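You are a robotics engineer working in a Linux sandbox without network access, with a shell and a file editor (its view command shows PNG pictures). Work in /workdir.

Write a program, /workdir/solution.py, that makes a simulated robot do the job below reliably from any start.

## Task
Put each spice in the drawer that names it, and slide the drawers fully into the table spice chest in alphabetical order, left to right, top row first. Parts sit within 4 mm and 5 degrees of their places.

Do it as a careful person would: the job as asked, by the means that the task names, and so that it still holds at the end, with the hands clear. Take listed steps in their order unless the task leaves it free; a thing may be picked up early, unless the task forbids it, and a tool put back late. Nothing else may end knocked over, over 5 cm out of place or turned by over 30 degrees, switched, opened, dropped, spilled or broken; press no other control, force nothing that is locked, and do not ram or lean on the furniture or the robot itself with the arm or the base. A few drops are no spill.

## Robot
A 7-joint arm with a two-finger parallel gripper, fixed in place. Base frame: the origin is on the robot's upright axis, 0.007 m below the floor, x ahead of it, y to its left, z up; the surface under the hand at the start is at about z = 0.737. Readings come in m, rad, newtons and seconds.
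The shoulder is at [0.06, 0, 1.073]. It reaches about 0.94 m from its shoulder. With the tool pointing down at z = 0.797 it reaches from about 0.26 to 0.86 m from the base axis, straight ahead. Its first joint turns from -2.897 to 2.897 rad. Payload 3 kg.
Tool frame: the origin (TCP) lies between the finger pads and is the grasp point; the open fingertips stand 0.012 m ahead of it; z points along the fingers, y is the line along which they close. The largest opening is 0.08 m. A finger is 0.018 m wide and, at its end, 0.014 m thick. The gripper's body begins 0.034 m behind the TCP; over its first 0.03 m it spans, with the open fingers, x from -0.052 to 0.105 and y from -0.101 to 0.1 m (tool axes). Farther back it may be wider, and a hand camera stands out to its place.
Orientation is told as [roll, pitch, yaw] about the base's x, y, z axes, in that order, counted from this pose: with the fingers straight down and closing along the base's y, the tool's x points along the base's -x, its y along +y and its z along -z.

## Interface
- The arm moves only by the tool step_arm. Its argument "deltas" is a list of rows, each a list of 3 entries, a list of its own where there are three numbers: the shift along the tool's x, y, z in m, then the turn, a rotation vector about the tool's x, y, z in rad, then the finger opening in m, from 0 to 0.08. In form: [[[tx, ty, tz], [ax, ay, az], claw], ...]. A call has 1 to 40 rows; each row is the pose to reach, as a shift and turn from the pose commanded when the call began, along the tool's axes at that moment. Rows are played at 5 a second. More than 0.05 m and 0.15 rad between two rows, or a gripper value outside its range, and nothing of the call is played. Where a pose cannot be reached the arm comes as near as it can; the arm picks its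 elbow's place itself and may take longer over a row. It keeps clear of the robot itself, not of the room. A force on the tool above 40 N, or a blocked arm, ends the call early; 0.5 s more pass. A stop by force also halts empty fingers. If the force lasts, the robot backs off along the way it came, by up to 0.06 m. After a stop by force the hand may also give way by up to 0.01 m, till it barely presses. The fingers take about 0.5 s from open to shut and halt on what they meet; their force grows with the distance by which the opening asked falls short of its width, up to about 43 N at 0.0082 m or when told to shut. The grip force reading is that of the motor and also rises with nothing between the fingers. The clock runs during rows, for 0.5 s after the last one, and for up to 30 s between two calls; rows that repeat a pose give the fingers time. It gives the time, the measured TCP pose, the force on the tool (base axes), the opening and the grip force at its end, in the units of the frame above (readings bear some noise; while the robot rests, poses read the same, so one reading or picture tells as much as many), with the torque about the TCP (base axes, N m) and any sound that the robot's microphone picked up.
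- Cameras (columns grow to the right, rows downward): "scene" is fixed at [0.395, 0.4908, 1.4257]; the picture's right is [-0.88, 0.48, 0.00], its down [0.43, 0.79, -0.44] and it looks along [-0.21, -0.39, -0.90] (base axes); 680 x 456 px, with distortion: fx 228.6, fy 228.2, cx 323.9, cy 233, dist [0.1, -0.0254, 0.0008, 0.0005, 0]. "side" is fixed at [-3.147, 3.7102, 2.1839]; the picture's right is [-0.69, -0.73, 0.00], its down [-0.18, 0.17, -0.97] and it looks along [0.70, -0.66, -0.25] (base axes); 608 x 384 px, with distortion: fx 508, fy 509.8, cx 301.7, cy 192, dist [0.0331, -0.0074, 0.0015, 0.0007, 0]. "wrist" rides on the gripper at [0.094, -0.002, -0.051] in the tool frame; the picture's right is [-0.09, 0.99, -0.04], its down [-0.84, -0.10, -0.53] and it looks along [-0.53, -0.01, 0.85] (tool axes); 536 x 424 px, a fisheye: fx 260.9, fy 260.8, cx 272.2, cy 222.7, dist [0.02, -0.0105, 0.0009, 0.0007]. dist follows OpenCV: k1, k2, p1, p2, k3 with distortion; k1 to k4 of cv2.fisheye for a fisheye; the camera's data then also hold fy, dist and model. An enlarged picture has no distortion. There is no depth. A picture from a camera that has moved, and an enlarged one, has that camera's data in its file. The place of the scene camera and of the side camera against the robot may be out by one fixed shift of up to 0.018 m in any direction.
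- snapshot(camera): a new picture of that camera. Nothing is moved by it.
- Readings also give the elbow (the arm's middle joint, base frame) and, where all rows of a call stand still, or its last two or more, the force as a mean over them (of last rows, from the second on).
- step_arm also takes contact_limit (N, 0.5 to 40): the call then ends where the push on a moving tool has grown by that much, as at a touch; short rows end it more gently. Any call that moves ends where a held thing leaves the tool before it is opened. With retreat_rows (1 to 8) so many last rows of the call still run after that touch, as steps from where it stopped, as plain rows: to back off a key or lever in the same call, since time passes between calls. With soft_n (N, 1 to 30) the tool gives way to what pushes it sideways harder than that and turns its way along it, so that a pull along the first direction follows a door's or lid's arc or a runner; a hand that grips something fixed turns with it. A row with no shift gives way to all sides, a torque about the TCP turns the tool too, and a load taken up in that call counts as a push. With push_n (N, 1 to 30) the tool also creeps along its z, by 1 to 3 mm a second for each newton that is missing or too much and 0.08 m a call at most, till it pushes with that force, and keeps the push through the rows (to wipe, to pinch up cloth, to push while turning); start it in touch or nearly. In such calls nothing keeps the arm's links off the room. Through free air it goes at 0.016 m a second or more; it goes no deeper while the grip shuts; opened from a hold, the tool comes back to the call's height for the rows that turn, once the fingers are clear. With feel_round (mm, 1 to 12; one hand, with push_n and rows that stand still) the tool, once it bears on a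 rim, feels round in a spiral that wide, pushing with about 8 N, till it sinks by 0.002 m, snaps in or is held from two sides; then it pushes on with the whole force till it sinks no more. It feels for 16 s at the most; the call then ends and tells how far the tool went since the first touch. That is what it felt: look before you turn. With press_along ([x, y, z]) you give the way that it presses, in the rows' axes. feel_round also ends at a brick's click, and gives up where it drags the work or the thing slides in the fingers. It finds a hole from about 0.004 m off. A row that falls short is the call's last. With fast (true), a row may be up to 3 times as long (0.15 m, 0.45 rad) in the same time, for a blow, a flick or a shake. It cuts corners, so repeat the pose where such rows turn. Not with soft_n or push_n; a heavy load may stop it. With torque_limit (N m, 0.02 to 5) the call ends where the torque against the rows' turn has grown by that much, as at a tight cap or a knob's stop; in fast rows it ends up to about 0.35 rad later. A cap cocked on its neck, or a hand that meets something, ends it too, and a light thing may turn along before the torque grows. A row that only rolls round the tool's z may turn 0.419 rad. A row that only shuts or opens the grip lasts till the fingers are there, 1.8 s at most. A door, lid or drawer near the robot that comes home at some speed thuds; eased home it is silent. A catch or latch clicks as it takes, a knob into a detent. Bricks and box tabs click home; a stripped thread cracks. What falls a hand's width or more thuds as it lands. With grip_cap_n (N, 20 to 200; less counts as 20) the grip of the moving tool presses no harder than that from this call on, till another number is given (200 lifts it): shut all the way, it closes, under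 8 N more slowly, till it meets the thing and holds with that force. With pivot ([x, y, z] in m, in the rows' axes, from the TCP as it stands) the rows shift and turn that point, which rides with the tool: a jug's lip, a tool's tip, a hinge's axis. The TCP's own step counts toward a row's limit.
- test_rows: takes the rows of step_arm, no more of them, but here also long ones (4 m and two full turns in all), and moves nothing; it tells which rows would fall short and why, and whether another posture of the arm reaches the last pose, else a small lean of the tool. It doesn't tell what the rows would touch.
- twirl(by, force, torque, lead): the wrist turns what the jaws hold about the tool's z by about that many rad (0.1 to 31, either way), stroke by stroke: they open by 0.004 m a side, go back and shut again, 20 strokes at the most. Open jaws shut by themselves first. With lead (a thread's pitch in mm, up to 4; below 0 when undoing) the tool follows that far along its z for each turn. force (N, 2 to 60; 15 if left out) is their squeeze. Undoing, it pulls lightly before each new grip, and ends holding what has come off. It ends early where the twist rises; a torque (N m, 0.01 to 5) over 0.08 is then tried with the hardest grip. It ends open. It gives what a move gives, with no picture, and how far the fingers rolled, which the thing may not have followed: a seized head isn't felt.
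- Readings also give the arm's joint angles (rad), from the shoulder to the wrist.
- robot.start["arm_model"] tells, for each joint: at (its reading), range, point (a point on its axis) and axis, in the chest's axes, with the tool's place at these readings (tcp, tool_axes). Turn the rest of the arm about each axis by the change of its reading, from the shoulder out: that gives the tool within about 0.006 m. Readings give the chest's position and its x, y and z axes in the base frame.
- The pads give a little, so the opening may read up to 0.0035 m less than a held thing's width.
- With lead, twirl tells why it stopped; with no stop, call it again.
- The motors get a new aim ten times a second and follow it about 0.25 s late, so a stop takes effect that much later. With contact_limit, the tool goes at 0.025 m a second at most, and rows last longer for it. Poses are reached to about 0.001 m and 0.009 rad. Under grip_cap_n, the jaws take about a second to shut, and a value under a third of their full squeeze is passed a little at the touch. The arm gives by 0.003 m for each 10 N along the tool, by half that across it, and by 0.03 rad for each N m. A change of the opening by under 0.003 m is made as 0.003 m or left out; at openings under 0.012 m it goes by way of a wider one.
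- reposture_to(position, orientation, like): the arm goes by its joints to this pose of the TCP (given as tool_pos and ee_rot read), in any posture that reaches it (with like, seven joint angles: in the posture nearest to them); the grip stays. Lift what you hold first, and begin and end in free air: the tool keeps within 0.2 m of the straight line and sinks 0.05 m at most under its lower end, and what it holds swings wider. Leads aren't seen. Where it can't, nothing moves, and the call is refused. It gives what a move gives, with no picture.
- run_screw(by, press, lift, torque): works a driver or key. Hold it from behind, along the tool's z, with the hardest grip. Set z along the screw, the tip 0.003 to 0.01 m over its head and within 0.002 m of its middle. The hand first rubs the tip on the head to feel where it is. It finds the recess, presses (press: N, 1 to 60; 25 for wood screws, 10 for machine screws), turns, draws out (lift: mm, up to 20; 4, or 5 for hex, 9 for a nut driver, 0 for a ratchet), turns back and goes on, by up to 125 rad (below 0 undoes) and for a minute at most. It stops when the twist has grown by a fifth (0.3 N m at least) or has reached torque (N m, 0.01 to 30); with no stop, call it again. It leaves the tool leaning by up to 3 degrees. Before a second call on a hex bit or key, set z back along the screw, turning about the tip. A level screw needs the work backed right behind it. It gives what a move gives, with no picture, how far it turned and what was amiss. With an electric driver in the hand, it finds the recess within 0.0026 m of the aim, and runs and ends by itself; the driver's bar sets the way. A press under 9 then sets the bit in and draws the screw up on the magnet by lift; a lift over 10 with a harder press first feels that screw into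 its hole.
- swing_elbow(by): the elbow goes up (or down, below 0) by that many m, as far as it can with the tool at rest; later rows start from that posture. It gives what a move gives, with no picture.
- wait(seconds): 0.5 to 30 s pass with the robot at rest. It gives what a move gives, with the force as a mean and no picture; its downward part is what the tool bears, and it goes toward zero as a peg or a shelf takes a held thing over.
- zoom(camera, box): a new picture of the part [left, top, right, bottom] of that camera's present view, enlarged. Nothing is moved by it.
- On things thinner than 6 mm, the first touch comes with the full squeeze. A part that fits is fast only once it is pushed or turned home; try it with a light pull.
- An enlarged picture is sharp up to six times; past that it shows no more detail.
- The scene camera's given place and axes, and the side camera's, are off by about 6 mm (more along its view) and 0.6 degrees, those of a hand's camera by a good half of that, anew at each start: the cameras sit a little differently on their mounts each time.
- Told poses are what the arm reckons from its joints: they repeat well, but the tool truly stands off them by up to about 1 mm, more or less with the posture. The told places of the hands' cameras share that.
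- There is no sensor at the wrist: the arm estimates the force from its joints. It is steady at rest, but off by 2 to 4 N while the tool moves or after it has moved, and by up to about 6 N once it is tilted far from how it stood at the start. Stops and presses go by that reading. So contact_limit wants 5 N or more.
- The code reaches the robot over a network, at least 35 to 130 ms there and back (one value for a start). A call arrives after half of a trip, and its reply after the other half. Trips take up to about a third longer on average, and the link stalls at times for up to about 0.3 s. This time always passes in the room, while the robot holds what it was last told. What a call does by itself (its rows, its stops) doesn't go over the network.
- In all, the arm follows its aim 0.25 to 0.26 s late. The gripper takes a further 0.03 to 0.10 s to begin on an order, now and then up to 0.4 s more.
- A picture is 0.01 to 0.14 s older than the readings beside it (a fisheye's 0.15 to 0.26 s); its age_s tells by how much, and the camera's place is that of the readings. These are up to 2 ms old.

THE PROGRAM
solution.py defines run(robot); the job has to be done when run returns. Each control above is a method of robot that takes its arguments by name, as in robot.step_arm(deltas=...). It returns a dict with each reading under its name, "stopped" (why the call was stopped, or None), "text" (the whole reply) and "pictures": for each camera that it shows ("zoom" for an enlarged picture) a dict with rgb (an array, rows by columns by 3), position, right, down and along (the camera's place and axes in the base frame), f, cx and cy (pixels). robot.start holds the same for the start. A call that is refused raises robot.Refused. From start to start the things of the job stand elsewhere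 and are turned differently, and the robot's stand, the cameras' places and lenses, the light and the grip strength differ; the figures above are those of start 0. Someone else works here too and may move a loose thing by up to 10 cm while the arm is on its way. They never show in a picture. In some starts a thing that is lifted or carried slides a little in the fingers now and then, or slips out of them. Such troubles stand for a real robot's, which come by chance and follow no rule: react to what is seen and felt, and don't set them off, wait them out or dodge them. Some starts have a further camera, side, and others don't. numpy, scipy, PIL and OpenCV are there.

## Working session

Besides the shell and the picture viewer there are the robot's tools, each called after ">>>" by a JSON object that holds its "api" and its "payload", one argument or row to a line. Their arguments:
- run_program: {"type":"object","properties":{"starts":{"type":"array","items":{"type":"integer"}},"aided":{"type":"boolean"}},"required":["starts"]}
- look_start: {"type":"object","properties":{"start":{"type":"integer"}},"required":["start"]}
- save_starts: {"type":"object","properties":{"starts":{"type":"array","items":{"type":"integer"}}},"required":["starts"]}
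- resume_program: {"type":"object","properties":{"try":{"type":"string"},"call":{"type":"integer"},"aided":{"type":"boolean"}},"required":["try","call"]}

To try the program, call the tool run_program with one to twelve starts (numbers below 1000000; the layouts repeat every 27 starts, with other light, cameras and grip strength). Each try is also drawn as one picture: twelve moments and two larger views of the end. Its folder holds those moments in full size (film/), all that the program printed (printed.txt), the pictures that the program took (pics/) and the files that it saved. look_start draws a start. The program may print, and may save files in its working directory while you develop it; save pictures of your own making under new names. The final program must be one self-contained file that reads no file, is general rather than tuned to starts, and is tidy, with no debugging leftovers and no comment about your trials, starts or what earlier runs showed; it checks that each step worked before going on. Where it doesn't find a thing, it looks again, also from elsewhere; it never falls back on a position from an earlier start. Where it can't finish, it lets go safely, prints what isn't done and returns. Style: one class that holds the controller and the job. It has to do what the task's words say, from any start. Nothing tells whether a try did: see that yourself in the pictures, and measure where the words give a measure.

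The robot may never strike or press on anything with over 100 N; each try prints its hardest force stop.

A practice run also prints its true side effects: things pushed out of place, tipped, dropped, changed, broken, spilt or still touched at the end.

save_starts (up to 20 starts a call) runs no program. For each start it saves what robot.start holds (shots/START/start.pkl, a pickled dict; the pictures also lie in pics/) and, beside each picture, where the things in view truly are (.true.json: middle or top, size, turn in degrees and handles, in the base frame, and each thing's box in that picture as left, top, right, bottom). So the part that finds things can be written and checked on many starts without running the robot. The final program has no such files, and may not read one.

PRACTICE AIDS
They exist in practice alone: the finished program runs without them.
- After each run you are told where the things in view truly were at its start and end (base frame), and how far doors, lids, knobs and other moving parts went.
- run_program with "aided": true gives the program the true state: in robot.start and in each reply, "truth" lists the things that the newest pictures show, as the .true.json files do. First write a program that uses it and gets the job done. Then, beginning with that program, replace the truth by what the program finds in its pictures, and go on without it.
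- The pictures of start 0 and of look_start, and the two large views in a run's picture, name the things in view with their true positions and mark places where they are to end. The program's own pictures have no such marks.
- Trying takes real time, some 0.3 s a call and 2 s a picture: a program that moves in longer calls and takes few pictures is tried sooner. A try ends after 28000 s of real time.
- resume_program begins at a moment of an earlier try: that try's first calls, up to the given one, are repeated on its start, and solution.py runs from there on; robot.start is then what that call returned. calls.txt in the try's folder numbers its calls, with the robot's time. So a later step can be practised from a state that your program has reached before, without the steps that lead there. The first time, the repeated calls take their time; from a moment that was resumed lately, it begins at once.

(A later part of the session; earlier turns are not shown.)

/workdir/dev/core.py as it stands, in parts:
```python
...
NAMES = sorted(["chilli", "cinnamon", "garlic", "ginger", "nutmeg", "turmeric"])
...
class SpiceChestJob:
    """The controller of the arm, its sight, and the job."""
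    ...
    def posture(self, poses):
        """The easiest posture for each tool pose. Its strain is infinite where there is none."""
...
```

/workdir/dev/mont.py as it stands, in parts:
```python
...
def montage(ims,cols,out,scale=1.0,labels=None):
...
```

>>> {"api": "run_program", "payload": {
  "starts": [0,1,2,3,4,5,6,7,8,9,10,11],
  "aided": true
}}

```text
start 0: the program ran to its end; ended at 143 s after 86 calls; force stops 0; side effects: none; picture: runs/008_start0/film.png
truly, at the start (base frame, m): chilli spice drawer middle [0.344, 0.567, 0.754], turned 82.0 degrees; dried chilli middle [0.454, 0.614, 0.754], turned 141.0 degrees; cinnamon spice drawer middle [0.86, 0.078, 0.754], turned 148.0 degrees; cinnamon bundle middle [0.605, 0.319, 0.746], turned -80.0 degrees; garlic spice drawer middle [0.495, 0.357, 0.754], turned 170.0 degrees; small garlic bulb middle [0.774, 0.02, 0.75], turned -132.0 degrees; ginger spice drawer middle [0.279, 0.393, 0.754], turned -90.0 degrees; ginger root middle [0.564, 0.411, 0.744], turned -27.0 degrees; nutmeg spice drawer middle [0.646, 0.119, 0.754], turned -107.0 degrees; large nutmeg middle [0.6, 0.59, 0.746], turned -153.0 degrees; turmeric spice drawer middle [0.518, 0.199, 0.754], turned -105.0 degrees; turmeric finger middle [0.829, 0.182, 0.744], turned -138.0 degrees
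truly, at the end (base frame, m): chilli spice drawer middle [0.344, 0.567, 0.754], turned 82.0 degrees; dried chilli middle [0.454, 0.614, 0.754], turned 141.0 degrees; cinnamon spice drawer middle [0.86, 0.078, 0.754], turned 148.0 degrees; cinnamon bundle middle [0.605, 0.319, 0.746], turned -80.0 degrees; garlic spice drawer middle [0.495, 0.357, 0.754], turned 170.0 degrees; small garlic bulb middle [0.774, 0.02, 0.75], turned -132.0 degrees; ginger spice drawer middle [0.279, 0.393, 0.754], turned -90.0 degrees; ginger root middle [0.564, 0.411, 0.744], turned -27.0 degrees; nutmeg spice drawer middle [0.646, 0.119, 0.754], turned -107.0 degrees; large nutmeg middle [0.6, 0.59, 0.746], turned -153.0 degrees; turmeric spice drawer middle [0.518, 0.199, 0.754], turned -105.0 degrees; turmeric finger middle [0.829, 0.182, 0.744], turned -138.0 degrees; oak spice board middle [0.452, 0.643, 0.742], turned -54.0 degrees; table spice chest middle [0.665, 0.445, 0.798], turned -47.0 degrees

start 1: the program ran to its end; ended at 168 s after 87 calls; force stops 0; side effects: none; picture: runs/008_start1/film.png
truly, at the start (base frame, m): chilli spice drawer middle [0.544, -0.129, 0.751], turned 54.0 degrees; dried chilli middle [0.751, 0.559, 0.751], turned -7.0 degrees; cinnamon spice drawer middle [0.476, 0.702, 0.751], turned 136.0 degrees; cinnamon bundle middle [0.798, 0.192, 0.754], turned 70.0 degrees; garlic spice drawer middle [0.524, 0.263, 0.751], turned 144.0 degrees; small garlic bulb middle [0.687, -0.074, 0.747], turned -45.0 degrees; ginger spice drawer middle [0.399, 0.493, 0.751], turned 59.0 degrees; ginger root middle [0.64, 0.604, 0.752], turned 61.0 degrees; nutmeg spice drawer middle [0.547, 0.503, 0.751], turned 27.0 degrees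; large nutmeg middle [0.566, 0.382, 0.744], turned 48.0 degrees; turmeric spice drawer middle [0.5, 0.034, 0.751], turned 180.0 degrees; turmeric finger middle [0.641, 0.084, 0.742], turned 159.0 degrees; table spice chest middle [0.72, 0.334, 0.794], turned -135.0 degrees
truly, at the end (base frame, m): chilli spice drawer middle [0.544, -0.129, 0.751], turned 54.0 degrees; dried chilli middle [0.751, 0.559, 0.751], turned -7.0 degrees; cinnamon spice drawer middle [0.476, 0.702, 0.751], turned 136.0 degrees; garlic spice drawer middle [0.524, 0.263, 0.751], turned 144.0 degrees; ginger spice drawer middle [0.399, 0.493, 0.751], turned 59.0 degrees; ginger root middle [0.64, 0.604, 0.752], turned 61.0 degrees; nutmeg spice drawer middle [0.547, 0.503, 0.751], turned 27.0 degrees; turmeric spice drawer middle [0.5, 0.034, 0.751], turned 180.0 degrees; oak spice board middle [0.725, 0.568, 0.739], turned -32.0 degrees; table spice chest middle [0.72, 0.334, 0.794], turned -135.0 degrees

start 2: the program ran to its end; ended at 166 s after 90 calls; force stops 0; side effects: none; picture: runs/008_start2/film.png
truly, at the start (base frame, m): chilli spice drawer middle [0.791, 0.395, 0.75], turned -160.0 degrees; dried chilli middle [0.8, 0.202, 0.751], turned -158.0 degrees; cinnamon spice drawer middle [0.439, -0.316, 0.75], turned -164.0 degrees; cinnamon bundle middle [0.711, -0.339, 0.753], turned -171.0 degrees; garlic spice drawer middle [0.535, 0.252, 0.75], turned -168.0 degrees; small garlic bulb middle [0.804, -0.218, 0.746], turned -178.0 degrees; ginger spice drawer middle [0.539, -0.176, 0.75], turned -94.0 degrees; ginger root middle [0.517, 0.084, 0.741], turned 97.0 degrees; nutmeg spice drawer middle [0.533, 0.0, 0.75], turned 142.0 degrees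; large nutmeg middle [0.603, 0.399, 0.743], turned -141.0 degrees; turmeric spice drawer middle [0.543, -0.491, 0.75], turned 162.0 degrees; turmeric finger middle [0.568, -0.117, 0.74], turned -131.0 degrees
truly, at the end (base frame, m): chilli spice drawer middle [0.791, 0.395, 0.75], turned -160.0 degrees; dried chilli middle [0.8, 0.202, 0.751], turned -158.0 degrees; cinnamon spice drawer middle [0.439, -0.316, 0.75], turned -164.0 degrees; cinnamon bundle middle [0.711, -0.339, 0.753], turned -171.0 degrees; garlic spice drawer middle [0.535, 0.252, 0.75], turned -168.0 degrees; small garlic bulb middle [0.804, -0.218, 0.746], turned -178.0 degrees; ginger spice drawer middle [0.539, -0.176, 0.75], turned -94.0 degrees; ginger root middle [0.517, 0.084, 0.741], turned 97.0 degrees; nutmeg spice drawer middle [0.533, 0.0, 0.75], turned 142.0 degrees; large nutmeg middle [0.603, 0.399, 0.743], turned -141.0 degrees; turmeric spice drawer middle [0.543, -0.491, 0.75], turned 162.0 degrees; turmeric finger middle [0.568, -0.117, 0.74], turned -131.0 degrees; oak spice board middle [0.793, 0.195, 0.738], turned -77.0 degrees

start 3: the program ran to its end; ended at 149 s after 87 calls; force stops 0; side effects: none; picture: runs/008_start3/film.png
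truly, at the start (base frame, m): chilli spice drawer middle [0.672, -0.072, 0.751], turned -91.0 degrees; dried chilli middle [0.713, 0.43, 0.75], turned -68.0 degrees; cinnamon spice drawer middle [0.495, 0.059, 0.751], turned -102.0 degrees; cinnamon bundle middle [0.614, -0.146, 0.744], turned -85.0 degrees; garlic spice drawer middle [0.513, 0.318, 0.751], turned -86.0 degrees; small garlic bulb middle [0.87, -0.117, 0.756], turned -149.0 degrees; ginger spice drawer middle [0.533, 0.225, 0.751], turned 84.0 degrees; ginger root middle [0.625, 0.503, 0.742], turned -124.0 degrees; nutmeg spice drawer middle [0.526, 0.555, 0.751], turned -160.0 degrees; large nutmeg middle [0.641, 0.126, 0.744], turned 29.0 degrees; turmeric spice drawer middle [0.495, -0.149, 0.751], turned -60.0 degrees; turmeric finger middle [0.703, -0.26, 0.741], turned 112.0 degrees
truly, at the end (base frame, m): chilli spice drawer middle [0.672, -0.072, 0.751], turned -91.0 degrees; cinnamon spice drawer middle [0.495, 0.059, 0.751], turned -102.0 degrees; cinnamon bundle middle [0.614, -0.146, 0.744], turned -85.0 degrees; garlic spice drawer middle [0.513, 0.318, 0.751], turned -86.0 degrees; ginger spice drawer middle [0.533, 0.225, 0.751], turned 84.0 degrees; ginger root middle [0.625, 0.503, 0.742], turned -124.0 degrees; nutmeg spice drawer middle [0.526, 0.555, 0.751], turned -160.0 degrees; large nutmeg middle [0.641, 0.126, 0.744], turned 29.0 degrees; turmeric spice drawer middle [0.495, -0.149, 0.751], turned -60.0 degrees; oak spice board middle [0.719, 0.455, 0.739], turned -77.0 degrees; table spice chest middle [0.736, 0.166, 0.793], turned -45.0 degrees

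start 4: the program ran to its end; ended at 143 s after 83 calls; force stops 0; side effects: none; picture: runs/008_start4/film.png
truly, at the start (base frame, m): chilli spice drawer middle [0.569, 0.369, 0.739], turned 73.0 degrees; dried chilli middle [0.846, 0.218, 0.739], turned -90.0 degrees; cinnamon spice drawer middle [0.516, 0.0, 0.739], turned 153.0 degrees; cinnamon bundle middle [0.683, -0.403, 0.732], turned 83.0 degrees; garlic spice drawer middle [0.524, -0.118, 0.739], turned 71.0 degrees; ginger spice drawer middle [0.388, -0.39, 0.739], turned 169.0 degrees; ginger root middle [0.679, 0.381, 0.73], turned 145.0 degrees; nutmeg spice drawer middle [0.644, -0.196, 0.739], turned -137.0 degrees; large nutmeg middle [0.796, 0.07, 0.732], turned 132.0 degrees; turmeric spice drawer middle [0.589, 0.193, 0.739], turned 103.0 degrees; turmeric finger middle [0.721, -0.193, 0.739], turned -118.0 degrees
truly, at the end (base frame, m): chilli spice drawer middle [0.569, 0.369, 0.739], turned 73.0 degrees; cinnamon spice drawer middle [0.516, 0.0, 0.739], turned 153.0 degrees; cinnamon bundle middle [0.683, -0.403, 0.732], turned 83.0 degrees; garlic spice drawer middle [0.524, -0.118, 0.739], turned 71.0 degrees; ginger spice drawer middle [0.388, -0.39, 0.739], turned 169.0 degrees; ginger root middle [0.679, 0.381, 0.73], turned 145.0 degrees; nutmeg spice drawer middle [0.644, -0.196, 0.739], turned -137.0 degrees; large nutmeg middle [0.796, 0.07, 0.732], turned 132.0 degrees; turmeric spice drawer middle [0.589, 0.193, 0.739], turned 103.0 degrees; turmeric finger middle [0.721, -0.193, 0.739], turned -118.0 degrees; oak spice board middle [0.844, 0.218, 0.727], turned -98.0 degrees; table spice chest middle [0.708, -0.008, 0.783], turned -88.0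 degrees
no hover small garlic bulb

start 5: the program ran to its end; ended at 136 s after 84 calls; force stops 0; side effects: none; picture: runs/008_start5/film.png
truly, at the start (base frame, m): chilli spice drawer middle [0.5, 0.516, 0.754], turned -56.0 degrees; dried chilli middle [0.71, 0.422, 0.754], turned 82.0 degrees; cinnamon spice drawer middle [0.501, 0.036, 0.754], turned 137.0 degrees; cinnamon bundle middle [0.83, -0.227, 0.746], turned -77.0 degrees; garlic spice drawer middle [0.375, 0.521, 0.754], turned -103.0 degrees; small garlic bulb middle [0.574, 0.217, 0.75], turned 101.0 degrees; ginger spice drawer middle [0.508, -0.107, 0.754], turned 105.0 degrees; ginger root middle [0.757, 0.532, 0.744], turned -153.0 degrees; nutmeg spice drawer middle [0.645, -0.105, 0.754], turned 9.0 degrees; large nutmeg middle [0.651, 0.491, 0.757], turned 22.0 degrees; turmeric spice drawer middle [0.548, 0.309, 0.754], turned -13.0 degrees; turmeric finger middle [0.655, 0.055, 0.744], turned -92.0 degrees; table spice chest middle [0.731, 0.181, 0.797], turned -36.0 degrees; beech spice board middle [0.782, -0.1, 0.742], turned -78.0 degrees
truly, at the end (base frame, m): chilli spice drawer middle [0.549, 0.598, 0.754], turned -53.0 degrees; cinnamon spice drawer middle [0.501, 0.036, 0.754], turned 137.0 degrees; garlic spice drawer middle [0.375, 0.521, 0.754], turned -103.0 degrees; small garlic bulb middle [0.574, 0.217, 0.75], turned 101.0 degrees; ginger spice drawer middle [0.508, -0.107, 0.754], turned 105.0 degrees; nutmeg spice drawer middle [0.645, -0.105, 0.754], turned 9.0 degrees; turmeric spice drawer middle [0.548, 0.309, 0.754], turned -13.0 degrees; turmeric finger middle [0.655, 0.055, 0.744], turned -92.0 degrees; oak spice board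 middle [0.691, 0.443, 0.742], turned -80.0 degrees

start 6: the program ran to its end; ended at 147 s after 86 calls; force stops 0; side effects: none; picture: runs/008_start6/film.png
truly, at the start (base frame, m): chilli spice drawer middle [0.496, -0.356, 0.744], turned -161.0 degrees; dried chilli middle [0.781, 0.212, 0.743], turned 150.0 degrees; cinnamon spice drawer middle [0.527, -0.01, 0.744], turned 91.0 degrees; cinnamon bundle middle [0.626, -0.266, 0.746], turned -142.0 degrees; garlic spice drawer middle [0.519, 0.348, 0.744], turned -111.0 degrees; small garlic bulb middle [0.668, -0.318, 0.749], turned 110.0 degrees; ginger spice drawer middle [0.598, 0.124, 0.744], turned -83.0 degrees; ginger root middle [0.783, 0.399, 0.735], turned -90.0 degrees; nutmeg spice drawer middle [0.532, 0.214, 0.744], turned 82.0 degrees; large nutmeg middle [0.541, 0.05, 0.736], turned 142.0 degrees; turmeric spice drawer middle [0.379, -0.089, 0.744], turned -95.0 degrees; turmeric finger middle [0.785, -0.174, 0.734], turned -87.0 degrees; table spice chest middle [0.702, -0.014, 0.79], turned -139.0 degrees
truly, at the end (base frame, m): chilli spice drawer middle [0.496, -0.356, 0.744], turned -161.0 degrees; dried chilli middle [0.781, 0.212, 0.743], turned 150.0 degrees; cinnamon spice drawer middle [0.527, -0.01, 0.744], turned 91.0 degrees; cinnamon bundle middle [0.626, -0.266, 0.746], turned -142.0 degrees; garlic spice drawer middle [0.519, 0.348, 0.744], turned -111.0 degrees; small garlic bulb middle [0.668, -0.318, 0.749], turned 110.0 degrees; ginger spice drawer middle [0.598, 0.124, 0.744], turned -83.0 degrees; ginger root middle [0.783, 0.399, 0.735], turned -90.0 degrees; nutmeg spice drawer middle [0.532, 0.214, 0.744], turned 82.0 degrees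; large nutmeg middle [0.541, 0.05, 0.736], turned 142.0 degrees; turmeric spice drawer middle [0.379, -0.089, 0.744], turned -95.0 degrees; turmeric finger middle [0.785, -0.174, 0.734], turned -87.0 degrees; oak spice board middle [0.778, 0.245, 0.731], turned -70.0 degrees; table spice chest middle [0.702, -0.014, 0.79], turned -139.0 degrees

start 7: the program ran to its end; ended at 150 s after 84 calls; force stops 0; side effects: none; picture: runs/008_start7/film.png
truly, at the start (base frame, m): chilli spice drawer middle [0.579, -0.078, 0.749], turned -18.0 degrees; dried chilli middle [0.725, 0.528, 0.747], turned -107.0 degrees; cinnamon spice drawer middle [0.368, 0.075, 0.749], turned -6.0 degrees; cinnamon bundle middle [0.577, 0.154, 0.741], turned 21.0 degrees; garlic spice drawer middle [0.568, 0.42, 0.749], turned -153.0 degrees; small garlic bulb middle [0.784, -0.048, 0.744], turned 131.0 degrees; ginger spice drawer middle [0.493, 0.081, 0.749], turned 107.0 degrees; ginger root middle [0.526, 0.636, 0.739], turned -150.0 degrees; nutmeg spice drawer middle [0.48, 0.546, 0.749], turned 106.0 degrees; large nutmeg middle [0.755, 0.359, 0.741], turned 156.0 degrees; turmeric spice drawer middle [0.484, 0.363, 0.749], turned 156.0 degrees; turmeric finger middle [0.48, -0.096, 0.739], turned 13.0 degrees; table spice chest middle [0.679, 0.274, 0.792], turned -50.0 degrees
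truly, at the end (base frame, m): cinnamon spice drawer middle [0.368, 0.075, 0.749], turned -6.0 degrees; cinnamon bundle middle [0.577, 0.154, 0.741], turned 21.0 degrees; small garlic bulb middle [0.784, -0.048, 0.744], turned 131.0 degrees; ginger root middle [0.526, 0.636, 0.739], turned -150.0 degrees; nutmeg spice drawer middle [0.48, 0.546, 0.749], turned 106.0 degrees; large nutmeg middle [0.755, 0.359, 0.741], turned 156.0 degrees; turmeric spice drawer middle [0.484, 0.363, 0.749], turned 156.0 degrees; oak spice board middle [0.715, 0.521, 0.736], turned -103.0 degrees; table spice chest middle [0.679, 0.274, 0.792], turned -50.0 degrees
no hover large nutmeg

start 8: the program ran to its end; ended at 142 s after 85 calls; force stops 0; side effects: none; picture: runs/008_start8/film.png
truly, at the start (base frame, m): chilli spice drawer middle [0.595, -0.289, 0.748], turned -99.0 degrees; dried chilli middle [0.833, 0.28, 0.748], turned 153.0 degrees; cinnamon spice drawer middle [0.605, -0.185, 0.748], turned -117.0 degrees; cinnamon bundle middle [0.78, -0.146, 0.746], turned -174.0 degrees; garlic spice drawer middle [0.623, 0.371, 0.748], turned -72.0 degrees; small garlic bulb middle [0.615, 0.099, 0.744], turned 129.0 degrees; ginger spice drawer middle [0.408, 0.073, 0.748], turned -42.0 degrees; ginger root middle [0.564, 0.476, 0.739], turned 159.0 degrees; nutmeg spice drawer middle [0.628, 0.234, 0.748], turned 122.0 degrees; large nutmeg middle [0.53, 0.082, 0.741], turned 148.0 degrees; turmeric spice drawer middle [0.457, -0.296, 0.748], turned -103.0 degrees; turmeric finger middle [0.497, -0.144, 0.738], turned 5.0 degrees
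truly, at the end (base frame, m): chilli spice drawer middle [0.595, -0.289, 0.748], turned -99.0 degrees; dried chilli middle [0.833, 0.28, 0.748], turned 153.0 degrees; cinnamon spice drawer middle [0.605, -0.185, 0.748], turned -117.0 degrees; cinnamon bundle middle [0.78, -0.146, 0.746], turned -174.0 degrees; garlic spice drawer middle [0.623, 0.371, 0.748], turned -72.0 degrees; small garlic bulb middle [0.615, 0.099, 0.744], turned 129.0 degrees; ginger spice drawer middle [0.408, 0.073, 0.748], turned -42.0 degrees; ginger root middle [0.564, 0.476, 0.739], turned 159.0 degrees; nutmeg spice drawer middle [0.628, 0.234, 0.748], turned 122.0 degrees; large nutmeg middle [0.53, 0.082, 0.741], turned 148.0 degrees; turmeric spice drawer middle [0.457, -0.296, 0.748], turned -103.0 degrees; turmeric finger middle [0.497, -0.144, 0.738], turned 5.0 degrees; oak spice board middle [0.813, 0.285, 0.736], turned -96.0 degrees

start 9: the program ran to its end; ended at 143 s after 84 calls; force stops 0; side effects: none; picture: runs/008_start9/film.png
truly, at the start (base frame, m): chilli spice drawer middle [0.555, -0.047, 0.754], turned 87.0 degrees; dried chilli middle [0.775, 0.337, 0.754], turned -124.0 degrees; cinnamon spice drawer middle [0.565, -0.251, 0.754], turned 78.0 degrees; cinnamon bundle middle [0.74, -0.236, 0.756], turned -49.0 degrees; garlic spice drawer middle [0.38, 0.204, 0.754], turned -5.0 degrees; small garlic bulb middle [0.613, 0.022, 0.749], turned -56.0 degrees; ginger spice drawer middle [0.517, 0.048, 0.754], turned 49.0 degrees; ginger root middle [0.677, 0.454, 0.744], turned -111.0 degrees; nutmeg spice drawer middle [0.535, -0.14, 0.754], turned 83.0 degrees; large nutmeg middle [0.514, 0.503, 0.746], turned 82.0 degrees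; turmeric spice drawer middle [0.568, 0.337, 0.754], turned -132.0 degrees; turmeric finger middle [0.774, -0.094, 0.743], turned -19.0 degrees; beech spice board middle [0.695, -0.206, 0.741], turned -73.0 degrees
truly, at the end (base frame, m): chilli spice drawer middle [0.555, -0.047, 0.754], turned 87.0 degrees; dried chilli middle [0.775, 0.337, 0.754], turned -124.0 degrees; cinnamon spice drawer middle [0.565, -0.251, 0.754], turned 78.0 degrees; cinnamon bundle middle [0.74, -0.236, 0.756], turned -49.0 degrees; garlic spice drawer middle [0.38, 0.204, 0.754], turned -5.0 degrees; small garlic bulb middle [0.613, 0.022, 0.749], turned -56.0 degrees; ginger spice drawer middle [0.517, 0.048, 0.754], turned 49.0 degrees; ginger root middle [0.677, 0.454, 0.744], turned -111.0 degrees; nutmeg spice drawer middle [0.443, -0.14, 0.754], turned 84.0 degrees; large nutmeg middle [0.514, 0.503, 0.746], turned 82.0 degrees; turmeric spice drawer middle [0.568, 0.337, 0.754], turned -132.0 degrees; turmeric finger middle [0.774, -0.094, 0.743], turned -19.0 degrees; oak spice board middle [0.773, 0.35, 0.741], turned -114.0 degrees

start 10: the program ran to its end; ended at 153 s after 86 calls; force stops 0; side effects: none; picture: runs/008_start10/film.png
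truly, at the start (base frame, m): chilli spice drawer middle [0.539, 0.131, 0.74], turned -164.0 degrees; dried chilli middle [0.759, 0.342, 0.74], turned 70.0 degrees; cinnamon spice drawer middle [0.487, 0.41, 0.74], turned -143.0 degrees; cinnamon bundle middle [0.643, -0.401, 0.732], turned 103.0 degrees; garlic spice drawer middle [0.596, 0.261, 0.74], turned -131.0 degrees; small garlic bulb middle [0.924, -0.15, 0.746], turned 39.0 degrees; ginger spice drawer middle [0.745, -0.208, 0.74], turned -102.0 degrees; ginger root middle [0.877, 0.291, 0.73], turned 55.0 degrees; nutmeg spice drawer middle [0.654, -0.022, 0.74], turned -25.0 degrees; large nutmeg middle [0.694, 0.165, 0.732], turned 180.0 degrees; turmeric spice drawer middle [0.507, -0.01, 0.74], turned 99.0 degrees; turmeric finger middle [0.665, -0.13, 0.73], turned 76.0 degrees
truly, at the end (base frame, m): chilli spice drawer middle [0.539, 0.131, 0.74], turned -164.0 degrees; cinnamon spice drawer middle [0.487, 0.41, 0.74], turned -143.0 degrees; cinnamon bundle middle [0.643, -0.401, 0.732], turned 103.0 degrees; garlic spice drawer middle [0.596, 0.261, 0.74], turned -131.0 degrees; ginger spice drawer middle [0.745, -0.208, 0.74], turned -102.0 degrees; nutmeg spice drawer middle [0.654, -0.022, 0.74], turned -25.0 degrees; turmeric spice drawer middle [0.507, -0.01, 0.74], turned 99.0 degrees; turmeric finger middle [0.665, -0.13, 0.73], turned 76.0 degrees

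start 11: the program ran to its end; ended at 135 s after 82 calls; force stops 0; side effects: none; picture: runs/008_start11/film.png
truly, at the start (base frame, m): chilli spice drawer middle [0.367, 0.285, 0.744], turned -81.0 degrees; dried chilli middle [0.618, 0.516, 0.744], turned -6.0 degrees; cinnamon spice drawer middle [0.491, -0.21, 0.744], turned -155.0 degrees; cinnamon bundle middle [0.832, 0.141, 0.735], turned -78.0 degrees; garlic spice drawer middle [0.62, 0.084, 0.744], turned -34.0 degrees; small garlic bulb middle [0.571, 0.216, 0.74], turned 149.0 degrees; ginger spice drawer middle [0.574, -0.06, 0.744], turned 51.0 degrees; ginger root middle [0.768, 0.422, 0.735], turned -28.0 degrees; nutmeg spice drawer middle [0.429, 0.671, 0.744], turned -121.0 degrees; large nutmeg middle [0.61, 0.666, 0.737], turned -148.0 degrees; turmeric spice drawer middle [0.422, 0.56, 0.744], turned -108.0 degrees; turmeric finger middle [0.68, -0.15, 0.735], turned -121.0 degrees
truly, at the end (base frame, m): chilli spice drawer middle [0.367, 0.285, 0.744], turned -81.0 degrees; dried chilli middle [0.618, 0.516, 0.744], turned -6.0 degrees; cinnamon spice drawer middle [0.491, -0.21, 0.744], turned -155.0 degrees; cinnamon bundle middle [0.832, 0.141, 0.735], turned -78.0 degrees; garlic spice drawer middle [0.62, 0.084, 0.744], turned -34.0 degrees; small garlic bulb middle [0.571, 0.216, 0.74], turned 149.0 degrees; ginger spice drawer middle [0.574, -0.06, 0.744], turned 51.0 degrees; ginger root middle [0.768, 0.422, 0.735], turned -28.0 degrees; nutmeg spice drawer middle [0.429, 0.671, 0.744], turned -121.0 degrees; large nutmeg middle [0.61, 0.666, 0.737], turned -148.0 degrees; turmeric spice drawer middle [0.422, 0.56, 0.744], turned -108.0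 degrees; turmeric finger middle [0.68, -0.15, 0.735], turned -121.0 degrees; oak spice board middle [0.637, 0.511, 0.732], turned -78.0 degrees
no hover ginger root
```

```bash
cd /workdir; cat > dev/dl.py <<'E'
import sys,pickle,glob,time,os; sys.path.insert(0,'/workdir/dev')
from core import *; from mont import montage
np.set_printoptions(suppress=True,linewidth=200,precision=4)
FULL=dict(chilli='dried chilli',cinnamon='cinnamon bundle',garlic='small garlic bulb',ginger='ginger root',nutmeg='large nutmeg',turmeric='turmeric finger')
class Fake:
    def __init__(s,st): s.start=st
def runs(): return sorted(glob.glob('/workdir/data/*.pkl'),key=lambda f:int(os.path.basename(f)[:-4]))
def dec(d):
    v=SimpleNamespace(**d); v.rgb=cv2.imdecode(v.rgb,-1); v.free=cv2.imdecode(v.free,-1); return v
def load(f):
    d=pickle.load(open(f,'rb')); d['n']=os.path.basename(f)[:-4]
    for v in d['views']: v['view']=dec(v['view'])
    return d
def bgr(im): return np.ascontiguousarray(np.clip(im,0,255).astype(np.uint8)[...,::-1])
E
mkdir -p data; for d in runs/008_start*; do cp $d/data.pkl data/${d##*start}.pkl; done
cat > dev/t1.py <<'E'
from dl import *
A=[];B=[];E=[]
for f in runs():
    d=load(f); j=SpiceChestJob(Fake(d['start']))
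    for n in NAMES:
        for L,t in((A,'top:'),(B,'hover:')):
            v=[v for v in d['views'] if v['tag']==t+FULL[n]]
            L.append(cv2.resize(bgr(v[0]['view'].rgb)[50:-50,50:-50],(165,165),interpolation=cv2.INTER_AREA) if v else np.zeros((165,165,3),np.uint8))
    T=np.array([l[0] for l in d['log']]); q=np.array([l[1] for l in d['log']]); p=j.posture(T); E.append(np.c_[p.roll-q[:,6],p.bend-q[:,5],q[:,2],q[:,4]])
    if d['n']=='4': montage([bgr(v['view'].rgb*(.5+.5*v['view'].free[...,None])) for v in d['views'] if v['tag']=='survey'],3,'/workdir/view/c.png')
E=np.vstack(E); print(np.percentile(abs(E),[50,90,99,100],axis=0))
montage(A,12,'/workdir/view/a.png');montage(B,12,'/workdir/view/b.png')
E
cd dev; python3 t1.py
```

```text
[[0.1352 0.0379 0.386  0.44  ]
 [0.4023 0.1759 0.8496 0.9   ]
 [0.7758 0.5198 1.237  1.2716]
 [1.0809 0.5635 1.627  1.503 ]]
```

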